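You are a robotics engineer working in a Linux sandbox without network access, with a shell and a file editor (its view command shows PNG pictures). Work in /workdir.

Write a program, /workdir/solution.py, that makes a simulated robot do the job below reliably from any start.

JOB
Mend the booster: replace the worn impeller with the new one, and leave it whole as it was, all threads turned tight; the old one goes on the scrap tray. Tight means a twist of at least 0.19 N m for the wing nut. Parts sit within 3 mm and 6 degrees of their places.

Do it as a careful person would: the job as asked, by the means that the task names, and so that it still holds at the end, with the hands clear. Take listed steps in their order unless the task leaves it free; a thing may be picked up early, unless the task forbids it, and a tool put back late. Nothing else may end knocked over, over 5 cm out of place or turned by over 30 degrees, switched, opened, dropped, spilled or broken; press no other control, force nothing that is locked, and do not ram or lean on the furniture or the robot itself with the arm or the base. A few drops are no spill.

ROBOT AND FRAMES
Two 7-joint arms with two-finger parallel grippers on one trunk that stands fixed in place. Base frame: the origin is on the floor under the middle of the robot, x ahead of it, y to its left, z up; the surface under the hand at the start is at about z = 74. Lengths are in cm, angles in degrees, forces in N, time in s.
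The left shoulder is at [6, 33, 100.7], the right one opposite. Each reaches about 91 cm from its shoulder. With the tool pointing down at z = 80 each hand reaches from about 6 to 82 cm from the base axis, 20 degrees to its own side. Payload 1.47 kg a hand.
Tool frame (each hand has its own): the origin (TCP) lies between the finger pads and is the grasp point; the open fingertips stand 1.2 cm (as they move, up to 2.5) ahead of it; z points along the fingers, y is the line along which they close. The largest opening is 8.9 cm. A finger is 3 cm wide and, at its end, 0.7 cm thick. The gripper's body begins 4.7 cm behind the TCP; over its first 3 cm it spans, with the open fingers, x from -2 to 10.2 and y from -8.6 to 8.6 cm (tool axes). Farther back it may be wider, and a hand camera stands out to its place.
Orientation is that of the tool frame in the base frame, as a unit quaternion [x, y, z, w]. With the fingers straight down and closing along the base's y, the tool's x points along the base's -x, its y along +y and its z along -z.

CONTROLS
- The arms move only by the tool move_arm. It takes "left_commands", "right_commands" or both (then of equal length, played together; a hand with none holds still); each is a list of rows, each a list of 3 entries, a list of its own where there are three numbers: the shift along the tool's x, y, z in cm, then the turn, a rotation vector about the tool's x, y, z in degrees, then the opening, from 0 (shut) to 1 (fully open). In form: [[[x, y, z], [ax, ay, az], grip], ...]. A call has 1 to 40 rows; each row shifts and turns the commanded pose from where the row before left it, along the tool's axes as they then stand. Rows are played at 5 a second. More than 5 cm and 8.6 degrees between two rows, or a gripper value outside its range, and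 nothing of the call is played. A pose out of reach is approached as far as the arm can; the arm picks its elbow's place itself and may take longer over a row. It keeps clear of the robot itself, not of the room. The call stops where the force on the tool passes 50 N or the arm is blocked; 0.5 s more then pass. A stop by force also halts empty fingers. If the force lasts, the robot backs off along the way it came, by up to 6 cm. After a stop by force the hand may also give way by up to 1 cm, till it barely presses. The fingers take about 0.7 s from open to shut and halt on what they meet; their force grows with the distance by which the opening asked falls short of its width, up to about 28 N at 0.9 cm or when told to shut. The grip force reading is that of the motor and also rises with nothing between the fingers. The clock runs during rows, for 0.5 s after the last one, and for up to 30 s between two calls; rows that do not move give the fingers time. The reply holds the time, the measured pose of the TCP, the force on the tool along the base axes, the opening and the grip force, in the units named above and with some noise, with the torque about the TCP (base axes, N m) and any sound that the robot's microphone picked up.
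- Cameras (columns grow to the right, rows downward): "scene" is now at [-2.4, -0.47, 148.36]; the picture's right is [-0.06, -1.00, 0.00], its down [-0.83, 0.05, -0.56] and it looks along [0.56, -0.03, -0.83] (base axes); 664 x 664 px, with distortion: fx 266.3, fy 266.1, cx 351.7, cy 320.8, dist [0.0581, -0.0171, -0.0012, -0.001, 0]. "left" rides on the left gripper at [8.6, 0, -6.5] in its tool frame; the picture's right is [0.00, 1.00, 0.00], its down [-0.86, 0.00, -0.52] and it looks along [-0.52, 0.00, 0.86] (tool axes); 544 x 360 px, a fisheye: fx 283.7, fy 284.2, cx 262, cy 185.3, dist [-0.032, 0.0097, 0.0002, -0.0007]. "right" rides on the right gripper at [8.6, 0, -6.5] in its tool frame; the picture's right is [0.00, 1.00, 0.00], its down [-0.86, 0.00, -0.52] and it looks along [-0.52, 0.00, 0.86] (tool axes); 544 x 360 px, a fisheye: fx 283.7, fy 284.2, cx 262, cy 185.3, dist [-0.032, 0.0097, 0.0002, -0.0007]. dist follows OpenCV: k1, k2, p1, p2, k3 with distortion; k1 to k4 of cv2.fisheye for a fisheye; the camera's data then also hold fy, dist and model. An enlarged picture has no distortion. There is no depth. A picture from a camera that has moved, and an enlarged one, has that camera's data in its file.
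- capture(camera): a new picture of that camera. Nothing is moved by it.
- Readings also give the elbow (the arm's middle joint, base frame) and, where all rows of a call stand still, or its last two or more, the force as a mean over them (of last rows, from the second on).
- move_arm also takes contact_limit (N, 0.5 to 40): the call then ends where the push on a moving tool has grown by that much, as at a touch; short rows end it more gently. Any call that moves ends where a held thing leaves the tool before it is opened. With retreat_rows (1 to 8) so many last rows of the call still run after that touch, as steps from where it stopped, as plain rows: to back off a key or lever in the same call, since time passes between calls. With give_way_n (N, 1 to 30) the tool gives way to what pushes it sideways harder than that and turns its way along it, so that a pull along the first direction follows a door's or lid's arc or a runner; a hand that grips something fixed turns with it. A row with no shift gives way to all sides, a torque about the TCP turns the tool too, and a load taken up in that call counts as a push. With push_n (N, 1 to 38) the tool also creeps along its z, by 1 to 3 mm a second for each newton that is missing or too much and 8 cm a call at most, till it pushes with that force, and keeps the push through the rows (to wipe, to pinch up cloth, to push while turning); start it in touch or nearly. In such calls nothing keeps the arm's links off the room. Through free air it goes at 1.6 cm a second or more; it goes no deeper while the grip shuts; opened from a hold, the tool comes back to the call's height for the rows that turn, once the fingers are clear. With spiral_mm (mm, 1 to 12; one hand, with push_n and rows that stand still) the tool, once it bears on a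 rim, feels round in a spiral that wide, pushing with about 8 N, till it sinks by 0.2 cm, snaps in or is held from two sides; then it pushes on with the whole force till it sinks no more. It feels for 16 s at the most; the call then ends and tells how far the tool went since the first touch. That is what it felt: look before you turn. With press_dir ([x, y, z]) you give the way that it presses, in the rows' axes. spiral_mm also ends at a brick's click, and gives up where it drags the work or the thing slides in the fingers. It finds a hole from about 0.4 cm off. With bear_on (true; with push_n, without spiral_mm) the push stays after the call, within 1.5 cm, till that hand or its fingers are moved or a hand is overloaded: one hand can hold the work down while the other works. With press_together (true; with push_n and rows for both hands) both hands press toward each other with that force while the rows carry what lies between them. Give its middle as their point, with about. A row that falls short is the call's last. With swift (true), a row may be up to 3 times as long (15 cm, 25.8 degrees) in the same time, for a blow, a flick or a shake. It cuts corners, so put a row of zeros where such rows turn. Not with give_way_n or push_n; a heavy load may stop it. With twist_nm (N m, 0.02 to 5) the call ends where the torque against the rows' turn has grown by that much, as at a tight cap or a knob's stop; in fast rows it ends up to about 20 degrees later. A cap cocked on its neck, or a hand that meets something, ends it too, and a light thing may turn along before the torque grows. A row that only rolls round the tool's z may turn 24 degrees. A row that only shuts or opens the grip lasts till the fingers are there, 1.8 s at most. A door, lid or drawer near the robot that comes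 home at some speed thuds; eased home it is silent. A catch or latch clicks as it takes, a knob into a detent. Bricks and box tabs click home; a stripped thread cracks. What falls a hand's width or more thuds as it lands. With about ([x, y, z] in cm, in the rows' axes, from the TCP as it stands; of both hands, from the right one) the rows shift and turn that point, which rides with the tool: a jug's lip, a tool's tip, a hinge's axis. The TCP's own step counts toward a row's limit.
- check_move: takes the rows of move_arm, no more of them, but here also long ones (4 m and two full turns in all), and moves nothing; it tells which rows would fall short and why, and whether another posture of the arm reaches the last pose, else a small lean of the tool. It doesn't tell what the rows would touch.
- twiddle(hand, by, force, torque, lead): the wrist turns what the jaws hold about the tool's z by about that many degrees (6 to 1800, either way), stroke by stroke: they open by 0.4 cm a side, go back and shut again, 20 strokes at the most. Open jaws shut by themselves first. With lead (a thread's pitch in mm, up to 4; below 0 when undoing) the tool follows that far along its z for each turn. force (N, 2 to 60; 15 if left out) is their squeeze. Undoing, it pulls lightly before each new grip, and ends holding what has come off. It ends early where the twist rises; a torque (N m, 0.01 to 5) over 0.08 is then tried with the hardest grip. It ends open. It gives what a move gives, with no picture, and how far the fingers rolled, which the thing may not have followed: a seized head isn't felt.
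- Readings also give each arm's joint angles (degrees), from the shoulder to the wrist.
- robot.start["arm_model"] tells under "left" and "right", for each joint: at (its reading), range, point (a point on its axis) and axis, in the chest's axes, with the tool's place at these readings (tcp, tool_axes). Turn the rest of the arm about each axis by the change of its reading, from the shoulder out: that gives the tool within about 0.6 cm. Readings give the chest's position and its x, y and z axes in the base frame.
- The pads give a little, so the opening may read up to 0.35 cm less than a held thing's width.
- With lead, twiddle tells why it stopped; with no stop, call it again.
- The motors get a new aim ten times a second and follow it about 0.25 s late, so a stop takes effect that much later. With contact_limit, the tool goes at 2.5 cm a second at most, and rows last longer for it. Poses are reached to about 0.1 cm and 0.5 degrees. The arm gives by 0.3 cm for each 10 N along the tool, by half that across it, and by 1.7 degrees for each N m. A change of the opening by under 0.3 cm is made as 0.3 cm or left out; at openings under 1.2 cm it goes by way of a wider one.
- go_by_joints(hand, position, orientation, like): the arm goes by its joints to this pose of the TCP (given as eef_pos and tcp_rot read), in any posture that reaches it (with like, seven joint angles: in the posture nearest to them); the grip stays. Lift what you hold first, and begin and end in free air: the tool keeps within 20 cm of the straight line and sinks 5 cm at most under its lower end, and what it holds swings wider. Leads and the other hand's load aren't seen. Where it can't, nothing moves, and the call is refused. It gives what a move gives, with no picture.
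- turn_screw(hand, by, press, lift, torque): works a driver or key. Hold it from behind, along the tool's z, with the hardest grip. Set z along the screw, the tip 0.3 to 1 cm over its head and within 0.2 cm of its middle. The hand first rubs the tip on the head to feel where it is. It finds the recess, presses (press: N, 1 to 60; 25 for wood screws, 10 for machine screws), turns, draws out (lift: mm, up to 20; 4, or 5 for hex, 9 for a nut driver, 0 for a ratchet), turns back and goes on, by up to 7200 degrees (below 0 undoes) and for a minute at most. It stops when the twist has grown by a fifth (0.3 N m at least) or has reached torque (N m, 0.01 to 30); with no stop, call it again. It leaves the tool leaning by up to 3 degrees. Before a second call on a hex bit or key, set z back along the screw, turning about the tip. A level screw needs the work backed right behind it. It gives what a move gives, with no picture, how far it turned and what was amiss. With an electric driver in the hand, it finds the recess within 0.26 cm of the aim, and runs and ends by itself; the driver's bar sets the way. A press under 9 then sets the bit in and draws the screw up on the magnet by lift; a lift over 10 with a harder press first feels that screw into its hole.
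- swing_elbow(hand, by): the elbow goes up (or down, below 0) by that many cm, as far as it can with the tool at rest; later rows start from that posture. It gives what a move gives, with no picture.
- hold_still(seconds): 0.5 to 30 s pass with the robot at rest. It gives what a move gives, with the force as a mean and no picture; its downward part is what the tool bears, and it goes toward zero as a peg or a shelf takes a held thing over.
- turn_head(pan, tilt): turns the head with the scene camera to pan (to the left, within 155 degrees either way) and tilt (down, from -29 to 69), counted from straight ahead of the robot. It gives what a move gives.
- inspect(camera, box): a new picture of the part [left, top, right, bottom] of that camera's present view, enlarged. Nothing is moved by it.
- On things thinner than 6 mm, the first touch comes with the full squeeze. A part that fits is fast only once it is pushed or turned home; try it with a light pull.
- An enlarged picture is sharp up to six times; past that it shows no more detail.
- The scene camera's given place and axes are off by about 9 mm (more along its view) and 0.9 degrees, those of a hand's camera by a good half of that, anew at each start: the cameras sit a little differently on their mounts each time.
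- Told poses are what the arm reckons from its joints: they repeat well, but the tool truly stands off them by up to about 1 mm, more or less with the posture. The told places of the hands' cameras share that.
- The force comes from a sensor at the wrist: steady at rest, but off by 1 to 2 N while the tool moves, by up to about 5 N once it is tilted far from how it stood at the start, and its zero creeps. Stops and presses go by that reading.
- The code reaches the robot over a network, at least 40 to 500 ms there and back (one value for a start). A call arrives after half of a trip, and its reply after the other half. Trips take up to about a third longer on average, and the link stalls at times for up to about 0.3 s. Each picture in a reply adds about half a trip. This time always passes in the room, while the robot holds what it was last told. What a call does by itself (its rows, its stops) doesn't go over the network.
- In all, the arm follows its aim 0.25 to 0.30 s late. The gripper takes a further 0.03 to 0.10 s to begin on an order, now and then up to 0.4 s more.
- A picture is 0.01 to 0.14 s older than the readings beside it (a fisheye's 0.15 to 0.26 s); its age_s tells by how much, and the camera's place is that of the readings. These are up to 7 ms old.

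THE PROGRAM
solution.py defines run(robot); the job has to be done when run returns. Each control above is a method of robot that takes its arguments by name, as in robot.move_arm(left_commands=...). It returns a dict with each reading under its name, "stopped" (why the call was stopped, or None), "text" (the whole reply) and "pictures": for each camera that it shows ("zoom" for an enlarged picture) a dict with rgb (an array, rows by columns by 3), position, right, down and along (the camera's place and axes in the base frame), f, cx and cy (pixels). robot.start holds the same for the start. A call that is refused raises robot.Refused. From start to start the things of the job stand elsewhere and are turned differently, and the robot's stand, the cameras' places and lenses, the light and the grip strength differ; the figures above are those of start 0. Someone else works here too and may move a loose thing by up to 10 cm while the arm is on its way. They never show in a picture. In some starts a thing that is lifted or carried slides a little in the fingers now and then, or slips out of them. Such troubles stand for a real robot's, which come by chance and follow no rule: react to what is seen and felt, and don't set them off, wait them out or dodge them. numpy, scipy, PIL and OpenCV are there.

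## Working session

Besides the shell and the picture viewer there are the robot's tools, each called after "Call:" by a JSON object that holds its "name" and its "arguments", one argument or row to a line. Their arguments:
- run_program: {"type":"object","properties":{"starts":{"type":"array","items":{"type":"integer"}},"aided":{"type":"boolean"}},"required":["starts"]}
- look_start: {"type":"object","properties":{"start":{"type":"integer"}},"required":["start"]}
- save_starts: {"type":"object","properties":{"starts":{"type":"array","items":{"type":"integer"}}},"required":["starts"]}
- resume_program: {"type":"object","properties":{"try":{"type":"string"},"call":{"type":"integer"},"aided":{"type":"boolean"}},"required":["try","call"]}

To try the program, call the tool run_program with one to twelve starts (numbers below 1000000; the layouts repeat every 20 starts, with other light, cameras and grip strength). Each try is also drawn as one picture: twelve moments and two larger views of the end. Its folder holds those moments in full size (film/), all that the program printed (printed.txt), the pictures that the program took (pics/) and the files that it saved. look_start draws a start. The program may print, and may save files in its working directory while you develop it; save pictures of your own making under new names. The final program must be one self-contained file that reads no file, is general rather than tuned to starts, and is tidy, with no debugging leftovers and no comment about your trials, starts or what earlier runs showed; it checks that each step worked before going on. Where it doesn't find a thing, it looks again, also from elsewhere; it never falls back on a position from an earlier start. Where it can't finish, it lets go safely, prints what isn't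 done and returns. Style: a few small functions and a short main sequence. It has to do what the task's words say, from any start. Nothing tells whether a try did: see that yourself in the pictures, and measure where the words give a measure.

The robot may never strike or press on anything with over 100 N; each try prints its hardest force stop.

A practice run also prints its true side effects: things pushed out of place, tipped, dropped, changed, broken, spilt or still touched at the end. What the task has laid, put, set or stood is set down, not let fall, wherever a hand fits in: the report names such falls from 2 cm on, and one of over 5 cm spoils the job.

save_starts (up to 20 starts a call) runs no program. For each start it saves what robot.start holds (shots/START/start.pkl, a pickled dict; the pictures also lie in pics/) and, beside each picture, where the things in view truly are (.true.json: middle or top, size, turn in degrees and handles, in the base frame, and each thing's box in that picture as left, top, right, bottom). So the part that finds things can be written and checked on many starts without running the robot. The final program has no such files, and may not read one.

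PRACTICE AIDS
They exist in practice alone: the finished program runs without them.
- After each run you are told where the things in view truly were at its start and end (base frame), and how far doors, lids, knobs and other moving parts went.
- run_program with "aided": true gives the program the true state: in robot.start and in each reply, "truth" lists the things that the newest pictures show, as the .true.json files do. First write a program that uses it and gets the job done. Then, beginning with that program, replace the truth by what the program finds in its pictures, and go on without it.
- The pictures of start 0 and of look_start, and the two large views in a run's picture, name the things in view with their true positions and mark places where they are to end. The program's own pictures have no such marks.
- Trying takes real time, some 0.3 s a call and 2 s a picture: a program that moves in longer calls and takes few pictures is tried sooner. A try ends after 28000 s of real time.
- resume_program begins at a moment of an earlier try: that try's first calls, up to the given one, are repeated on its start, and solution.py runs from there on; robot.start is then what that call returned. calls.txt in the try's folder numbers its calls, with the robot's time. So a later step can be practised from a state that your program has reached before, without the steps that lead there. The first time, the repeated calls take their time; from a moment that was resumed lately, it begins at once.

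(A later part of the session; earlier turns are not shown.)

View /workdir/pics/all0.png

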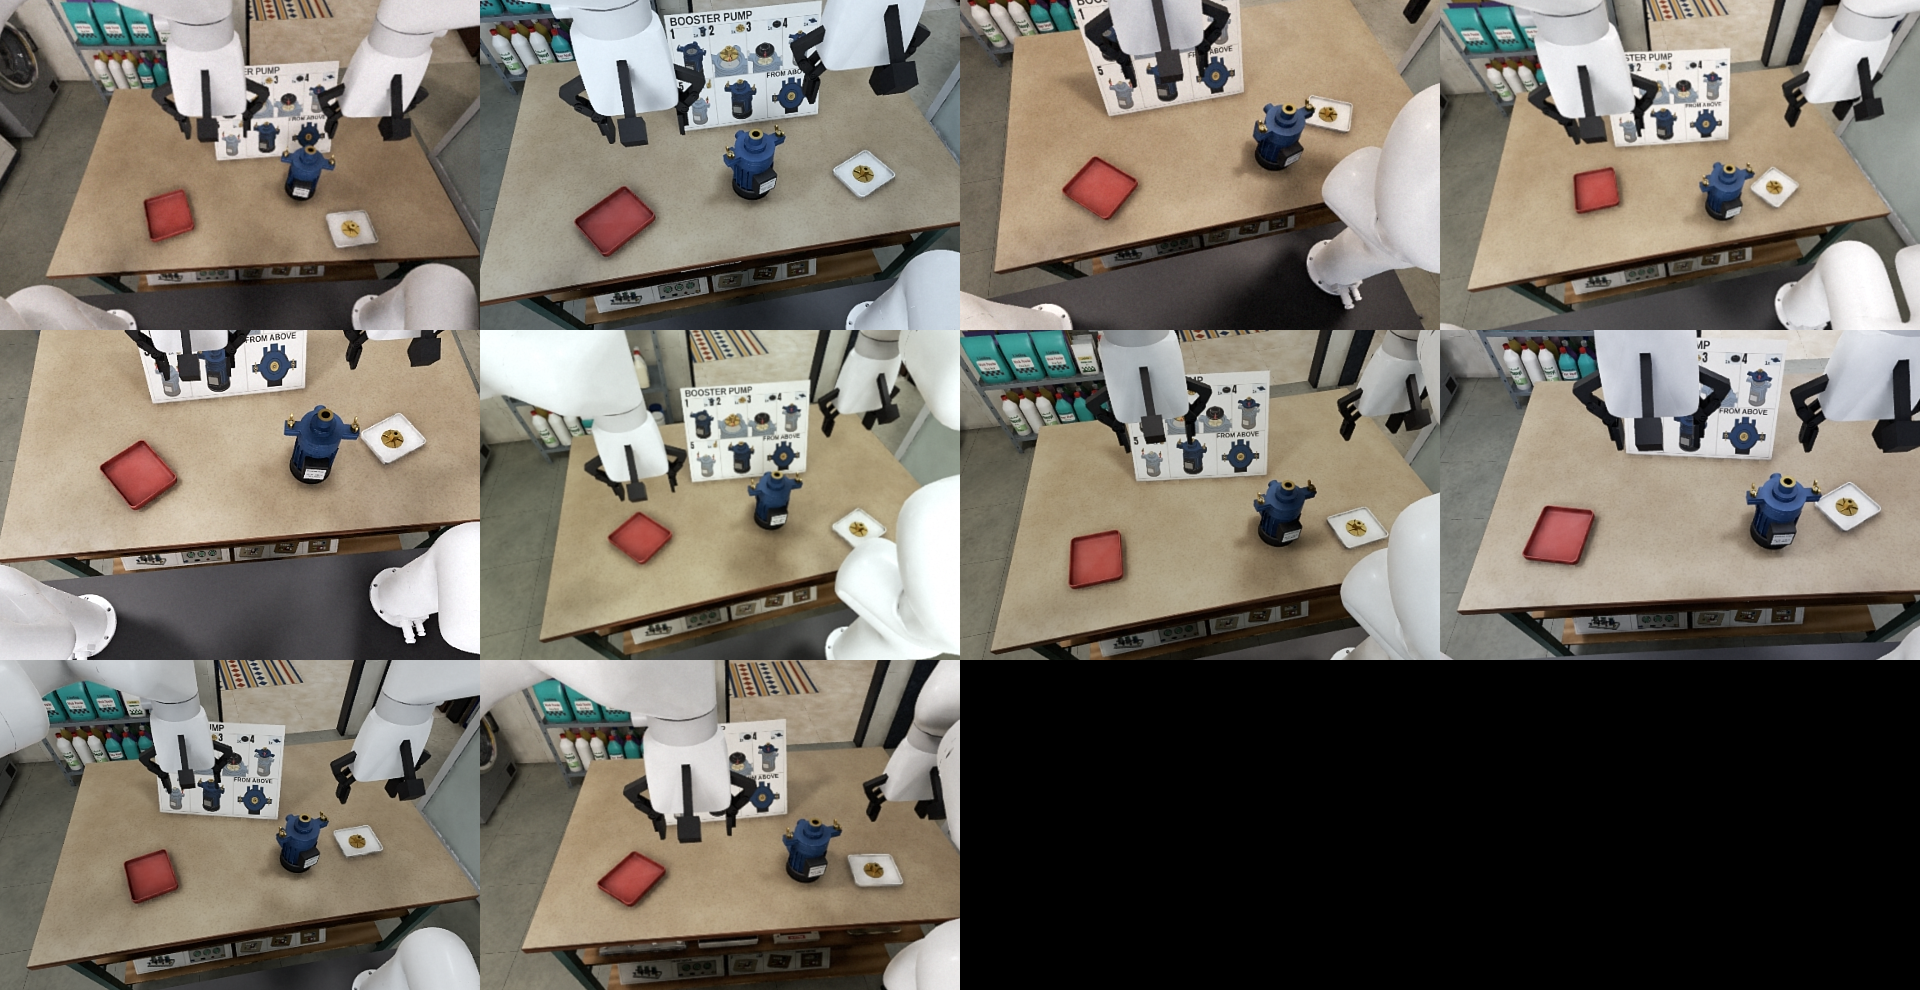

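View /workdir/pics/all1.png

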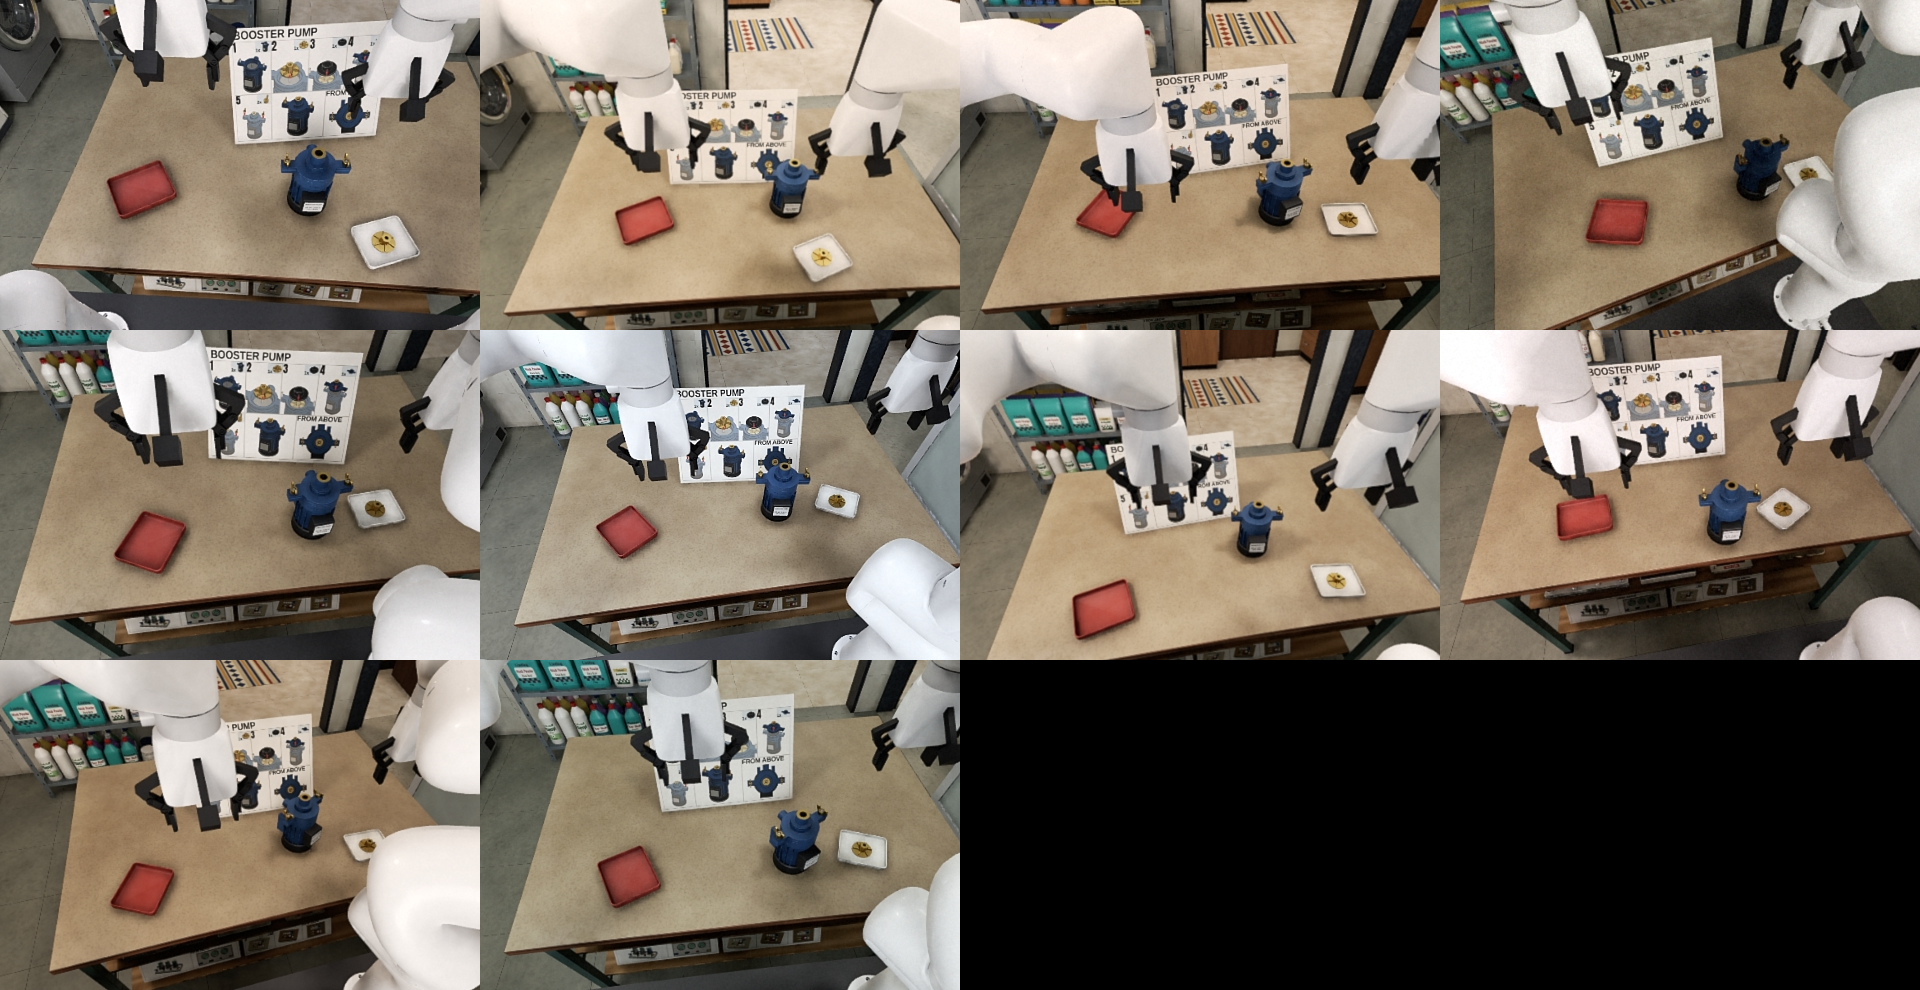

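```bash
cd /workdir; mkdir -p dev; cat > dev/lib0.py <<'EOF'
import numpy as np, pickle, cv2
from scipy.spatial.transform import Rotation as Rot

def down(yaw=0.0, tilt=0.0):
    return Rot.from_euler('z', yaw, degrees=True) * Rot.from_quat([0, 1, 0, 0]) * Rot.from_euler('y', tilt, degrees=True)

class Arm:
    def __init__(s, robot, side):
        s.robot, s.side = robot, side
        s.r = robot.start
        s.grip = min(1.0, s.width / 8.87)
        s.n = 0
    @property
    def pos(s): return np.array(s.r[s.side + '_eef_pos'], float)
    @property
    def rot(s): return Rot.from_quat(s.r[s.side + '_tcp_rot'])
    @property
    def width(s): return s.r[s.side + '_gripper_width']
    @property
    def yaw(s):
        y = s.rot.apply([0, 1, 0]); return np.degrees(np.arctan2(-y[0], y[1]))
    def log(s, tag):
        r, p = s.r, s.side
        extra = [l for l in r['text'].split('\n') if not l.startswith(('left_', 'right_', 'chest', 'head', 'clock'))]
        print(f"[{r['clock']:.1f}] {tag}: pos {r[p+'_eef_pos']} yaw {s.yaw:.1f} z {np.round(s.rot.apply([0,0,1]),3)} F {r[p+'_force']} T {r[p+'_ft_torque']} w {s.width} gf {r[p+'_grasp_force']} J {r[p+'_joint angles']} stop {r['stopped']} pics {list(r.get('pictures',{}))} {extra}")
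    def rows(s, rows, tag='rows', **kw):
        s.r = s.robot.move_arm(**{s.side + '_commands': rows}, **kw); s.grip = rows[-1][2]; s.log(tag); return s.r
    def go(s, pos, rot=None, grip=None, step=4.0, tag='go', still=0, **kw):
        rot = s.rot if rot is None else rot
        grip = s.grip if grip is None else grip
        R0 = s.rot; d = np.asarray(pos, float) - s.pos
        rv = (R0.inv() * rot).as_rotvec()
        n = int(max(1, np.ceil(np.linalg.norm(d) / step), np.ceil(np.degrees(np.linalg.norm(rv)) / 8)))
        rows = [[(R0 * Rot.from_rotvec(rv * i / n)).inv().apply(d / n).tolist(), np.degrees(rv / n).tolist(), grip] for i in range(n)]
        rows += [[[0,0,0],[0,0,0],grip]]*still
        for i in range(0, len(rows), 40):
            s.rows(rows[i:i+40], f'{tag}->{np.round(pos,2)}', **kw)
            if s.r['stopped']: break
        return s.r
    def jaws(s, w, n=1):
        return s.rows([[[0,0,0],[0,0,0],min(1,w/8.87)]]*n, f'jaws {w}')
    def snap(s, name, cam=None, box=None):
        cam = cam or s.side
        r = s.robot.capture(camera=cam) if box is None else s.robot.inspect(camera=cam, box=[int(b) for b in box])
        p = r['pictures'][cam if box is None else 'zoom']
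        cv2.imwrite(name + '.png', p['rgb'][..., ::-1])
        pickle.dump({'pic': p, 'pos': s.pos, 'quat': s.rot.as_quat(), 'truth': r.get('truth')}, open(name + '.pkl', 'wb'))
        print('snap', name, {k: (v if k != 'rgb' else v.shape) for k, v in p.items()}, [k for k in r])
        return p, r

def project(p, X):
    d = np.atleast_2d(X) - p['position']
    x, y, z = d @ p['right'], d @ p['down'], d @ p['along']
    k = p.get('dist')
    if p.get('model') == 'fisheye':
        r = np.hypot(x, y); t = np.arctan2(r, z)
        sc = t * (1 + k[0]*t**2 + k[1]*t**4 + k[2]*t**6 + k[3]*t**8) / np.maximum(r, 1e-9)
        u, v = x * sc, y * sc
    else:
        u, v = x / z, y / z
        if k is not None:
            r2 = u*u + v*v; sc = 1 + k[0]*r2 + k[1]*r2**2 + k[4]*r2**3
            u, v = u*sc + 2*k[2]*u*v + k[3]*(r2 + 2*u*u), v*sc + k[2]*(r2 + 2*v*v) + 2*k[3]*u*v
    return np.stack([p['cx'] + p['f']*u, p['cy'] + p.get('fy', p['f'])*v], -1)
def boxat(p, X, half):
    u, v = project(p, np.array(X, float))[0]
    H, W = p['rgb'].shape[:2]
    return [max(0,u-half), max(0,v-half), min(W,u+half), min(H,v+half)]
def things(r):
    t = r['truth']
    return t
EOF
cat > dev/e1.py <<'EOF'
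def run(robot):
    print(robot.start.get('truth'))
    A = Arm(robot, 'right')
    A.snap('leaf', 'scene', [275,110,450,270])
    sp = robot.start['pictures']['scene']
    P = np.array([47.15,-15.7,90.])
    A.snap('pump', 'scene', boxat(sp, P-[0,0,4], 45))
    A.snap('imp', 'scene', boxat(sp, [44.7,-46,75], 30))
    A.go([46,-15.7,103], down(0))
    p,_=A.snap('h1'); A.snap('z1', box=boxat(p,P,130))
    A.go([56,-8,101], down(0,-25))
    p,_=A.snap('h2'); A.snap('z2', box=[60,0,484,300])
    A.go([44.7,-46,86], down(0))
    p,_=A.snap('h3'); A.snap('z3', box=boxat(p,[44.7,-46,75],65))
    A.go([44.7,-46,86], down(90))
    p,_=A.snap('h4'); A.snap('z4', box=boxat(p,[44.7,-46,75],65))
EOF
cat dev/lib0.py dev/e1.py > solution.py
```

```text
(no output)
```

Call:
{"name": "run_program", "arguments": {
  "starts": [1],
  "aided": true
}}

```text
start 1: the program ran to its end; ended at 17 s after 15 calls; force stops 0; side effects: none; picture: runs/002_start1/film.png
truly, at the start (base frame, cm): booster pump middle [47.3, -15.7, 82.2], turned -70.0 degrees; new impeller middle [44.7, -46.0, 75.6], turned -66.0 degrees; casing cover middle [47.1, -15.7, 90.8], turned -70.0 degrees; wing nut middle [44.9, -9.5, 90.3], turned -70.0 degrees; wing nut middle [49.4, -21.9, 90.3], turned -70.0 degrees; scrap tray middle [41.5, 19.4, 75.1], turned 126.0 degrees
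truly, at the end (base frame, cm): booster pump middle [47.3, -15.7, 82.2], turned -70.0 degrees; new impeller middle [44.7, -46.0, 75.6], turned -66.0 degrees; casing cover middle [47.1, -15.7, 90.8], turned -70.0 degrees; wing nut middle [44.9, -9.5, 90.3], turned -70.0 degrees; wing nut middle [49.4, -21.9, 90.3], turned -70.0 degrees; scrap tray middle [41.5, 19.4, 75.1], turned 126.0 degrees; spares tray middle [44.7, -46.0, 74.7], turned -66.0 degrees; pump leaflet middle [78.9, -20.3, 87.3], turned -90.0 degrees
.0025]), 'down': array([0.5591, 0.0046, 0.8291]), 'along': array([ 0.8291,  0.0024, -0.5592]), 'f': 223.2, 'cx': 249.3, 'cy': 330.3, 'age_s': 0.199, 'rgb': (544, 544, 3)} ['stopped', 'text', '0.79 times; it has an f, cx and cy of its own', 'truth', 'pictures']
[11.9] go->[ 44.7 -46.   86. ]: pos [44.64, -45.87, 85.67] yaw 0.2 z [ 0.004  0.006 -1.   ] F [0.0, -0.1, 0.2] T [0.0, 0.01, 0.0] w 8.89 gf 0.0 J [70.1, -34.2, -85.5, 136.5, -42.6, 55.0, -166.9] stop None pics [] ["right joints allow a turn about the tool's z of: [360.0, -20.0]"]
snap h3 {'position': array([ 36.05, -45.87,  92.24]), 'right': array([-0.0018,  1.    ,  0.0037]), 'down': array([ 8.553e-01, -3.000e-04,  5.182e-01]), 'along': array([ 0.5182,  0.0042, -0.8553]), 'f': 283.7, 'cx': 262.0, 'cy': 185.3, 'fy': 284.2, 'dist': array([-0.032 ,  0.0097,  0.0002, -0.0007]), 'model': 'fisheye', 'age_s': 0.206, 'rgb': (360, 544, 3)} ['stopped', 'text', 'taken', 'truth', 'pictures']
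snap z3 {'position': array([ 36.06, -45.85,  92.24]), 'right': array([-0.0019,  1.    ,  0.0033]), 'down': array([ 8.551e-01, -1.000e-04,  5.184e-01]), 'along': array([ 0.5184,  0.0039, -0.8551]), 'f': 1120.9, 'cx': 289.2, 'cy': 371.9, 'age_s': 0.19, 'rgb': (544, 544, 3)} ['stopped', 'text', '3.95 times; it has an f, cx and cy of its own', 'truth', 'pictures']
[15.3] go->[ 44.7 -46.   86. ]: pos [44.79, -45.91, 85.83] yaw 31.1 z [ 0.004  0.007 -1.   ] F [0.0, -0.1, 0.4] T [-0.01, 0.0, -0.01] w 8.89 gf 0.0 J [87.0, -105.8, -67.7, 131.3, -87.4, 116.6, -175.3] stop None pics [] ['right hand out of reach, approached as far as the arm can: row 5 (row 5: joint 7 at its end (1 is at the shoulder); short by 0.0 cm and 6.0 degrees)', "right joints allow a turn about the tool's z of: [350.0, 0.0]"]
snap h4 {'position': array([ 37.41, -50.38,  92.4 ]), 'right': array([-0.5163,  0.8564,  0.0041]), 'down': array([0.7335, 0.4397, 0.5183]), 'along': array([ 0.4421,  0.2706, -0.8552]), 'f': 283.7, 'cx': 262.0, 'cy': 185.3, 'fy': 284.2, 'dist': array([-0.032 ,  0.0097,  0.0002, -0.0007]), 'model': 'fisheye', 'age_s': 0.183, 'rgb': (360, 544, 3)} ['stopped', 'text', 'taken', 'truth', 'pictures']
snap z4 {'position': array([ 37.41, -50.39,  92.42]), 'right': array([-0.516 ,  0.8566,  0.0037]), 'down': array([0.7337, 0.4397, 0.5181]), 'along': array([ 0.4422,  0.2701, -0.8553]), 'f': 1119.8, 'cx': 280.5, 'cy': 384.5, 'age_s': 0.187, 'rgb': (544, 544, 3)} ['stopped', 'text', '3.95 times; it has an f, cx and cy of its own', 'truth', 'pictures']
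```

```bash
cd /workdir; ls -R runs/002_start1 | head -60; cut -c1-700 runs/002_start1/printed.txt | head -12; cat runs/002_start1/calls.txt | cut -c1-200
cat > dev/mont.py <<'EOF'
import sys
from PIL import Image, ImageDraw
out, cols = sys.argv[1], int(sys.argv[2])
files = sys.argv[3:]
size=None
if files[0].isdigit(): size=int(files[0]); files=files[1:]
ims=[Image.open(f).convert('RGB') for f in files]
if size: ims=[i.resize((size,int(i.height*size/i.width)),Image.LANCZOS) for i in ims]
w=max(i.width for i in ims); h=max(i.height for i in ims)
W=Image.new('RGB',(cols*w,((len(ims)+cols-1)//cols)*h))
for k,i in enumerate(ims):
    ImageDraw.Draw(i).text((3,3),'/'.join(files[k].split('/')[-2:]),fill=(255,0,255))
    W.paste(i,((k%cols)*w,(k//cols)*h))
W.save(out)
EOF
R=runs/002_start1; python3 dev/mont.py pics/m.png 3 $R/{leaf,pump,z2,z1,z3,z4,h1,h3,imp}.png
```

```text
runs/002_start1:
calls.txt
film
film.png
h1.pkl
h1.png
h2.pkl
h2.png
h3.pkl
h3.png
h4.pkl
h4.png
imp.pkl
imp.png
leaf.pkl
leaf.png
pics
printed.txt
pump.pkl
pump.png
solution.py
z1.pkl
z1.png
z2.pkl
z2.png
z3.pkl
z3.png
z4.pkl
z4.png

runs/002_start1/film:
00_0s.png
01_0s.png
02_5s.png
03_5s.png
04_5s.png
05_5s.png
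06_12s.png
07_12s.png
08_12s.png
09_12s.png
10_17s.png
11_17s.png

runs/002_start1/pics:
000_left.json
000_left.png
000_right.json
000_right.png
000_scene.json
000_scene.png
001_zoom.json
001_zoom.png
002_zoom.json
002_zoom.png
003_zoom.json
003_zoom.png
005_right.json
005_right.png
006_zoom.json
[{'name': 'booster pump', 'centre': [47.3, -15.7, 82.2], 'size': [15.6, 13.6, 16.4], 'yaw': -70.0, 'tilt': 0, 'foot_top_z': [74.0, 90.4]}, {'name': 'new impeller', 'centre': [44.7, -46.0, 75.6], 'size': [5.5, 5.5, 2.4], 'yaw': -66.0, 'tilt': 0, 'foot_top_z': [74.4, 76.8]}, {'name': 'casing cover', 'centre': [47.1, -15.7, 90.8], 'size': [15.6, 9.4, 4.6], 'yaw': -70.0, 'tilt': 0, 'foot_top_z': [88.5, 93.1]}, {'name': 'wing nut', 'centre': [44.9, -9.5, 90.3], 'size': [1.6, 3.6, 2.1], 'yaw': -70.0, 'tilt': 0, 'foot_top_z': [89.3, 91.4]}, {'name': 'wing nut', 'centre': [49.4, -21.9, 90.3], 'size': [1.6, 3.6, 2.1], 'yaw': -70.0, 'tilt': 0, 'foot_top_z': [89.3, 91.4]}, {'name': 'scrap tray', 'centr
snap leaf {'position': array([ -2.49,  -1.39, 148.4 ]), 'right': array([-0.1769, -0.9842,  0.    ]), 'down': array([-0.8144,  0.1464, -0.5616]), 'along': array([ 0.5527, -0.0994, -0.8274]), 'f': 1295.0, 'cx': 291.0, 'cy': 822.1, 'age_s': 0.042, 'rgb': (664, 664, 3)} ['stopped', 'text', '3.81 times; it has an f, cx and cy of its own', 'truth', 'pictures']
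snap pump {'position': array([ -2.49,  -1.39, 148.4 ]), 'right': array([-0.177 , -0.9842,  0.    ]), 'down': array([-0.8144,  0.1464, -0.5616]), 'along': array([ 0.5527, -0.0994, -0.8274]), 'f': 2506.8, 'cx': 175.1, 'cy': 565.7, 'age_s': 0.032, 'rgb': (664, 664, 3)} ['stopped', 'text', '7.38 times; it has an f, cx and cy of its own', 'truth', 'pictures']
snap imp {'position': array([ -2.49,  -1.39, 148.4 ]), 'right': array([-0.177 , -0.9842,  0.    ]), 'down': array([-0.8144,  0.1464, -0.5616]), 'along': array([ 0.5527, -0.0994, -0.8274]), 'f': 3777.2, 'cx': -1127.6, 'cy': 495.2, 'age_s': 0.036, 'rgb': (664, 664, 3)} ['stopped', 'text', '11.13 times; it has an f, cx and cy of its own', 'truth', 'pictures']
[4.0] go->[ 46.  -15.7 103. ]: pos [46.02, -15.78, 103.02] yaw -0.1 z [-0.002 -0.002 -1.   ] F [-0.2, -0.7, -0.1] T [0.09, -0.04, -0.01] w 8.89 gf 0.1 J [72.3, -11.9, -44.9, 115.2, -8.7, 73.6, -149.4] stop None pics [] ["right joints allow a turn about the tool's z of: [330.0, -70.0]"]
snap h1 {'position': array([ 37.39, -15.74, 109.55]), 'right': array([ 1.2e-03,  1.0e+00, -9.0e-04]), 'down': array([ 8.570e-01, -6.000e-04,  5.154e-01]), 'along': array([ 0.5154, -0.0015, -0.857 ]), 'f': 283.7, 'cx': 262.0, 'cy': 185.3, 'fy': 284.2, 'dist': array([-0.032 ,  0.0097,  0.0002, -0.0007]), 'model': 'fisheye', 'age_s': 0.186, 'rgb': (360, 544, 3)} ['stopped', 'text', 'taken', 'truth', 'pictures']
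snap z1 {'position': array([ 37.4 , -15.75, 109.57]), 'right': array([ 1.3e-03,  1.0e+00, -5.0e-04]), 'down': array([ 0.8569, -0.0009,  0.5155]), 'along': array([ 0.5155, -0.0012, -0.8569]), 'f': 482.0, 'cx': 271.8, 'cy': 325.5, 'age_s': 0.189, 'rgb': (544, 544, 3)} ['stopped', 'text', '1.70 times; it has an f, cx and cy of its own', 'truth', 'pictures']
[7.2] go->[ 56  -8 101]: pos [55.95, -7.95, 100.99] yaw 0.2 z [ 0.42  -0.003 -0.908] F [0.3, -0.1, 0.2] T [0.01, 0.05, 0.01] w 8.89 gf 0.1 J [71.6, 1.7, -41.7, 116.2, -16.8, 42.2, -139.7] stop None pics [] ["right joints allow a turn about the tool's z of: [310.0, -30.0]"]
snap h2 {'position': array([ 45.43,  -7.95, 103.32]), 'right': array([-0.0047,  1.    , -0.0027]), 'down': array([0.5593, 0.0048, 0.829 ]), 'along': array([ 0.829 ,  0.0023, -0.5593]), 'f': 283.7, 'cx': 262.0, 'cy': 185.3, 'fy': 284.2, 'dist': array([-0.032 ,  0.0097,  0.0002, -0.0007]), 'model': 'fisheye', 'age_s': 0.195, 'rgb': (360, 544, 3)} ['stopped', 'text', 'taken', 'truth', 'pictures']
snap z2 {'position': array([ 45.43,  -7.95, 103.32]), 'right': array([-0.0046,  1.    , -0.0025]), 'down': array([0.5591, 0.0046, 0.8291]), 'along': array([ 0.8291,  0.0024, -0.5592]), 'f': 223.2, 'cx': 249.3, 'cy': 330.3, 'age_s': 0.199, 'rgb': (544, 544, 3)} ['stopped', 'text', '0.79 times; it has an f, cx and cy of its own', 'truth', 'pictures']
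[11.9] go->[ 44.7 -46.   86. ]: pos [44.64, -45.87, 85.67] yaw 0.2 z [ 0.004  0.006 -1.   ] F [0.0, -0.1, 0.2] T [0.0, 0.01, 0.0] w 8.89 gf 0.0 J [70.1, -34.2, -85.5, 136.5, -42.6, 55.0, -166.9] stop None pics [] ["right joints allow a turn about the tool's z of: [360.0, -20.0]"]
snap h3 {'position': array([ 36.05, -45.87,  92.24]), 'right': array([-0.0018,  1.    ,  0.0037]), 'down': array([ 8.553e-01, -3.000e-04,  5.182e-01]), 'along': array([ 0.5182,  0.0042, -0.8553]), 'f': 283.7, 'cx': 262.0, 'cy': 185.3, 'fy': 284.2, 'dist': array([-0.032 ,  0.0097,  0.0002, -0.0007]), 'model': 'fisheye', 'age_s': 0.206, 'rgb': (360, 544, 3)} ['stopped', 'text', 'taken', 'truth', 'pictures']
1 0.3 s inspect
2 0.9 s inspect
3 1.6 s inspect
4 4.0 s move_arm
5 4.5 s capture
6 5.2 s inspect
7 7.2 s move_arm
8 7.8 s capture
9 8.5 s inspect
10 11.9 s move_arm
11 12.4 s capture
12 13.0 s inspect
13 15.3 s move_arm
14 15.7 s capture
15 16.4 s inspect
```

View /workdir/pics/m.png

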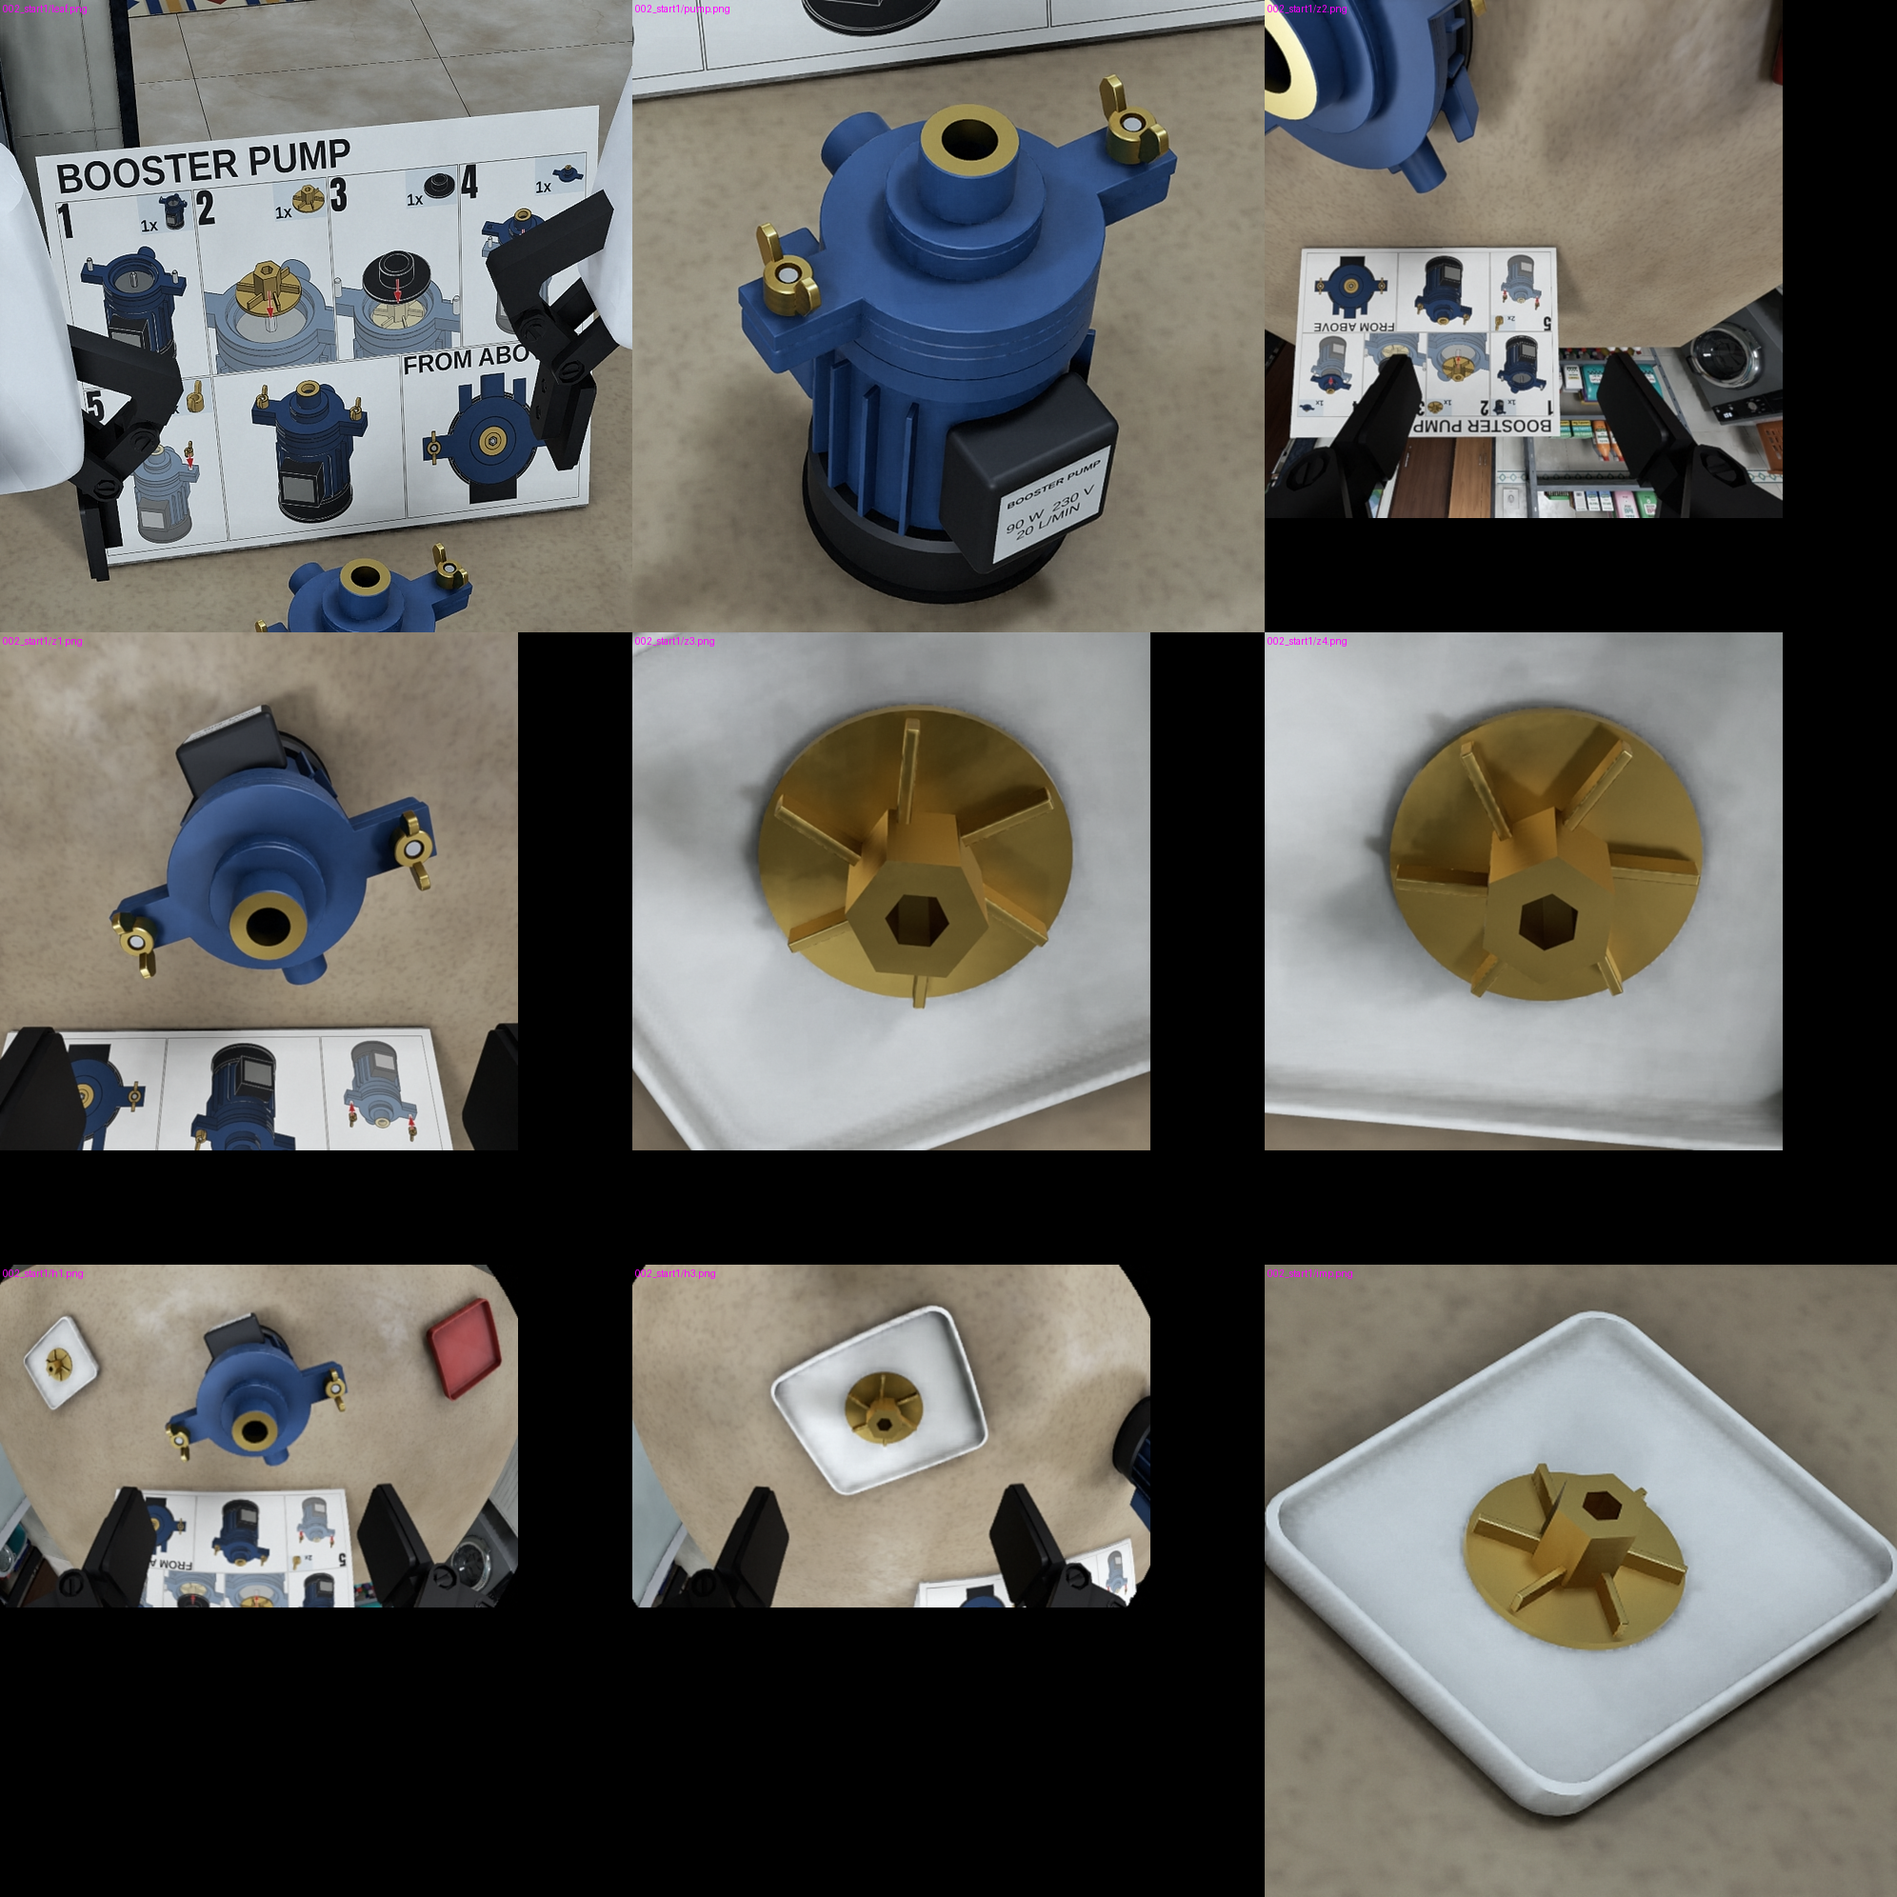

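```bash
cd /workdir
sed -i "s/        print('snap', name.*/        pass/" dev/lib0.py
sed -i "s/ pics {list(r.get('pictures',{}))}//; s/'head', 'clock'))/'head', 'clock', 'right joints', 'left joints'))/" dev/lib0.py
cat >> dev/lib0.py <<'EOF'
def tr(r, names=None):
    for t in r.get('truth') or []:
        if 'tray' in t['name'] or 'leaf' in t['name']: continue
        print('    T', t['name'], t['centre'], t['yaw'], t['tilt'], t['foot_top_z'], {k: v for k, v in t.items() if k not in ('name','centre','yaw','tilt','foot_top_z')})
EOF
cat > dev/e2.py <<'EOF'
def run(robot):
    A = Arm(robot, 'right')
    sp = robot.start['pictures']['scene']
    C = np.array([47.15,-15.7,0.]); u = np.array([np.cos(np.radians(-70)), np.sin(np.radians(-70)), 0])
    for k,(yaw,off,z) in enumerate([(0,3,100),(-90,3,100),(-180,3,100),(-270,3,100),(-160,8.6,100),(-160,-3,100),(-70,0,108)]):
        R = down(yaw)
        A.go(C+[0,0,z]-R.apply([off,0,0]), R, still=2)
        p,_=A.snap(f'h{k}'); A.snap(f'z{k}', box=boxat(p,C+[0,0,93.1],50))
        A.snap(f'a{k}', box=boxat(p,C+6.6*u+[0,0,90.3],45)); A.snap(f'b{k}', box=boxat(p,C-6.6*u+[0,0,90.3],45))
    N = C-6.6*u
    A.go(N+[0,0,97], down(-160), grip=2.0/8.87)
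    p,_=A.snap('n0'); 
    A.go(N+[0,0,92.9], down(-160), contact_limit=5)
    A.snap('s0','scene',boxat(sp,N+[0,0,92],30)); A.snap('n1', box=boxat(p,N+[0,0,95],60))
    A.jaws(0)
    _,r=A.snap('s1','scene',boxat(sp,N+[0,0,92],30)); A.snap('n2', box=boxat(p,N+[0,0,95],60)); tr(r)
    A.r = robot.twiddle(hand='right', by=-360, force=20, torque=0.5, lead=-1.0); A.log('twiddle')
    print(A.r)
    _,r=A.snap('s2','scene',boxat(sp,N+[0,0,92],30)); tr(r)
EOF
cat dev/lib0.py dev/e2.py > solution.py
```

```text
(no output)
```

Call:
{"name": "run_program", "arguments": {
  "starts": [1],
  "aided": true
}}

```text
start 1: the program ran to its end; ended at 88 s after 45 calls; force stops 0; side effects: none; picture: runs/003_start1/film.png
truly, at the start (base frame, cm): booster pump middle [47.3, -15.7, 82.2], turned -70.0 degrees; new impeller middle [44.7, -46.0, 75.6], turned -66.0 degrees; casing cover middle [47.1, -15.7, 90.8], turned -70.0 degrees; wing nut middle [44.9, -9.5, 90.3], turned -70.0 degrees; wing nut middle [49.4, -21.9, 90.3], turned -70.0 degrees; scrap tray middle [41.5, 19.4, 75.1], turned 126.0 degrees
truly, at the end (base frame, cm): booster pump middle [47.3, -15.7, 82.2], turned -70.0 degrees; new impeller middle [44.7, -46.0, 75.6], turned -66.0 degrees; casing cover middle [47.1, -15.7, 90.8], turned -70.0 degrees; wing nut middle [44.9, -9.5, 90.3], turned -73.0 degrees; wing nut middle [49.4, -21.9, 90.3], turned -70.0 degrees; scrap tray middle [41.5, 19.4, 75.1], turned 126.0 degrees; pump leaflet middle [78.9, -20.3, 87.3], turned -90.0 degrees; spares tray middle [44.7, -46.0, 74.7], turned -66.0 degrees
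: the twist at the wrist rose to the torque asked for', 'clock': 87.0, 'left_eef_pos': [31.74, 4.6, 114.28], 'left_tcp_rot': [0.0, 1.0, -0.001, 0.001], 'left_force': [-0.1, 0.1, 0.0], 'left_mean force': [-0.09, 0.08, -0.12], 'left_ft_torque': [-0.02, -0.01, -0.01], 'left_gripper_width': 8.89, 'left_grasp_force': 0.0, 'left_joint angles': [37.8, -16.8, 8.0, 105.1, 2.3, 91.4, -134.5], 'left_elbow': [2.79, 34.6, 130.19], 'right_eef_pos': [44.88, -9.52, 93.08], 'right_tcp_rot': [0.989, 0.148, 0.003, 0.001], 'right_force': [-0.2, 0.3, 0.3], 'right_mean force': [-0.21, 0.26, 0.16], 'right_ft_torque': [-0.04, -0.03, -0.01], 'right_gripper_width': 3.29, 'right_grasp_force': 0.0, 'right_joint angles': [48.4, -0.9, -17.1, 124.2, -0.5, 56.3, 14.5], 'right_elbow': [10.2, -30.59, 130.09], 'chest position': [-0.02, -0.01, 100.68], 'chest axes': [[1.0, 0.0, 0.0], [0.0, 1.0, 0.0], [0.0, 0.0, 1.0]], 'head pan, tilt': [-10.2, 55.8], 'fingers rolled': -163.0, 'strokes': 4, 'truth': [{'name': 'booster pump', 'centre': [47.3, -15.7, 82.2], 'size': [15.6, 13.6, 16.4], 'yaw': -70.0, 'tilt': 0, 'foot_top_z': [74.0, 90.4]}, {'name': 'new impeller', 'centre': [44.7, -46.0, 75.6], 'size': [5.5, 5.5, 2.4], 'yaw': -66.0, 'tilt': 0, 'foot_top_z': [74.4, 76.8]}, {'name': 'casing cover', 'centre': [47.1, -15.7, 90.8], 'size': [15.6, 9.4, 4.6], 'yaw': -70.0, 'tilt': 0, 'foot_top_z': [88.5, 93.1]}, {'name': 'wing nut', 'centre': [44.9, -9.5, 90.3], 'size': [1.6, 3.6, 2.1], 'yaw': -73.0, 'tilt': 0, 'foot_top_z': [89.3, 91.4]}, {'name': 'wing nut', 'centre': [49.4, -21.9, 90.3], 'size': [1.6, 3.6, 2.1], 'yaw': -70.0, 'tilt': 0, 'foot_top_z': [89.3, 91.4]}, {'name': 'scrap tray', 'centre': [41.5, 19.4, 75.1], 'size': [15.0, 13.0, 2.2], 'yaw': 126.0, 'tilt': 0, 'foot_top_z': [74.0, 76.2]}, {'name': 'pump leaflet',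 'centre': [78.9, -20.3, 87.3], 'size': [42.0, 19.3, 26.5], 'yaw': -90.0, 'tilt': 0, 'foot_top_z': [74.0, 100.5]}, {'name': 'spares tray', 'centre': [44.7, -46.0, 74.7], 'size': [13.0, 11.0, 1.4], 'yaw': -66.0, 'tilt': 0, 'foot_top_z': [74.0, 75.4]}], 'pictures': {}}
    T booster pump [47.3, -15.7, 82.2] -70.0 0 [74.0, 90.4] {'size': [15.6, 13.6, 16.4]}
    T new impeller [44.7, -46.0, 75.6] -66.0 0 [74.4, 76.8] {'size': [5.5, 5.5, 2.4]}
    T casing cover [47.1, -15.7, 90.8] -70.0 0 [88.5, 93.1] {'size': [15.6, 9.4, 4.6]}
    T wing nut [44.9, -9.5, 90.3] -73.0 0 [89.3, 91.4] {'size': [1.6, 3.6, 2.1]}
    T wing nut [49.4, -21.9, 90.3] -70.0 0 [89.3, 91.4] {'size': [1.6, 3.6, 2.1]}
```

```bash
cd /workdir; R=runs/003_start1; grep '^\[' $R/printed.txt | cut -c1-520; python3 dev/mont.py pics/m.png 4 480 $R/{s0,s1,s2,n0,n1,n2,a1,b1,a4,b5,z4,h4}.png
```

```text
[2.6] go->[ 50.15 -15.7  100.  ]: pos [50.18, -15.77, 100.05] yaw -0.0 z [ 0.  0. -1.] F [0.0, 0.0, -0.5] T [-0.01, 0.0, -0.01] w 8.89 gf 0.0 J [72.4, -0.4, -50.9, 111.7, -0.4, 68.6, -158.3] stop None []
[9.1] go->[ 47.15 -18.7  100.  ]: pos [47.13, -18.62, 99.99] yaw -90.0 z [ 0.003  0.    -1.   ] F [-0.2, 0.2, 0.0] T [-0.03, -0.03, -0.01] w 8.89 gf 0.2 J [66.8, -11.0, -44.4, 119.8, -8.3, 68.3, -63.9] stop None []
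[15.5] go->[ 44.15 -15.7  100.  ]: pos [44.1, -15.71, 100.0] yaw -179.8 z [ 0.  0. -1.] F [0.1, 0.3, -0.1] T [-0.05, 0.02, -0.01] w 8.89 gf 0.1 J [58.1, -12.9, -31.0, 123.1, -7.0, 68.2, 30.1] stop None []
[21.9] go->[ 47.15 -12.7  100.  ]: pos [47.19, -12.8, 100.05] yaw 89.8 z [-0.001  0.001 -1.   ] F [0.2, -0.3, -0.2] T [0.05, 0.05, -0.01] w 8.89 gf 0.1 J [49.5, -3.5, -22.8, 115.0, -1.3, 68.3, 117.4] stop None []
[28.8] go->[ 39.07 -18.64 100.  ]: pos [39.1, -18.61, 99.99] yaw -160.3 z [ 0.002  0.    -1.   ] F [0.3, 0.0, -0.3] T [0.0, 0.06, 0.0] w 8.89 gf 0.0 J [61.3, -27.0, -32.2, 133.1, -14.9, 70.8, 17.3] stop None []
[33.5] go->[ 49.97 -14.67 100.  ]: pos [49.99, -14.58, 99.96] yaw -159.9 z [-0.002 -0.    -1.   ] F [0.4, -0.4, 0.2] T [0.05, 0.06, 0.0] w 8.89 gf 0.1 J [63.2, 0.4, -40.6, 111.2, 0.2, 68.6, 2.3] stop None []
[39.9] go->[ 47.15 -15.7  108.  ]: pos [47.15, -15.72, 108.03] yaw -70.2 z [ 0.003  0.    -1.   ] F [0.3, -0.5, 0.0] T [0.06, 0.05, 0.0] w 8.89 gf 0.0 J [70.9, -9.2, -44.0, 105.3, -6.5, 81.2, -81.6] stop None []
[46.0] go->[44.89 -9.5  97.  ]: pos [44.74, -9.47, 96.98] yaw -159.6 z [-0.006 -0.003 -1.   ] F [0.1, -0.5, 0.1] T [0.07, 0.02, 0.0] w 1.99 gf 0.1 J [64.0, -3.3, -32.2, 119.5, -2.0, 63.8, 12.4] stop None []
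[49.3] go->[44.89 -9.5  92.9 ]: pos [44.88, -9.54, 92.92] yaw -160.0 z [ 0.003 -0.004 -1.   ] F [0.2, -0.2, 0.0] T [0.03, 0.03, 0.01] w 1.99 gf 0.1 J [63.3, -0.6, -31.9, 124.0, -0.7, 56.5, 11.7] stop None []
[52.0] jaws 0: pos [44.92, -9.52, 93.1] yaw -160.0 z [ 0.007  0.005 -1.   ] F [0.7, -0.1, 2.3] T [0.02, 0.0, -0.05] w 0.38 gf 25.8 J [63.2, -1.1, -32.0, 124.3, -0.6, 56.1, 11.6] stop None []
[87.0] twiddle: pos [44.88, -9.52, 93.08] yaw -163.0 z [ 0.006 -0.001 -1.   ] F [-0.2, 0.3, 0.3] T [-0.04, -0.03, -0.01] w 3.29 gf 0.0 J [48.4, -0.9, -17.1, 124.2, -0.5, 56.3, 14.5] stop the twist at the wrist rose to the torque asked for ['fingers rolled: -163.0', 'strokes: 4', 'stopped: the twist at the wrist rose to the torque asked for']
```

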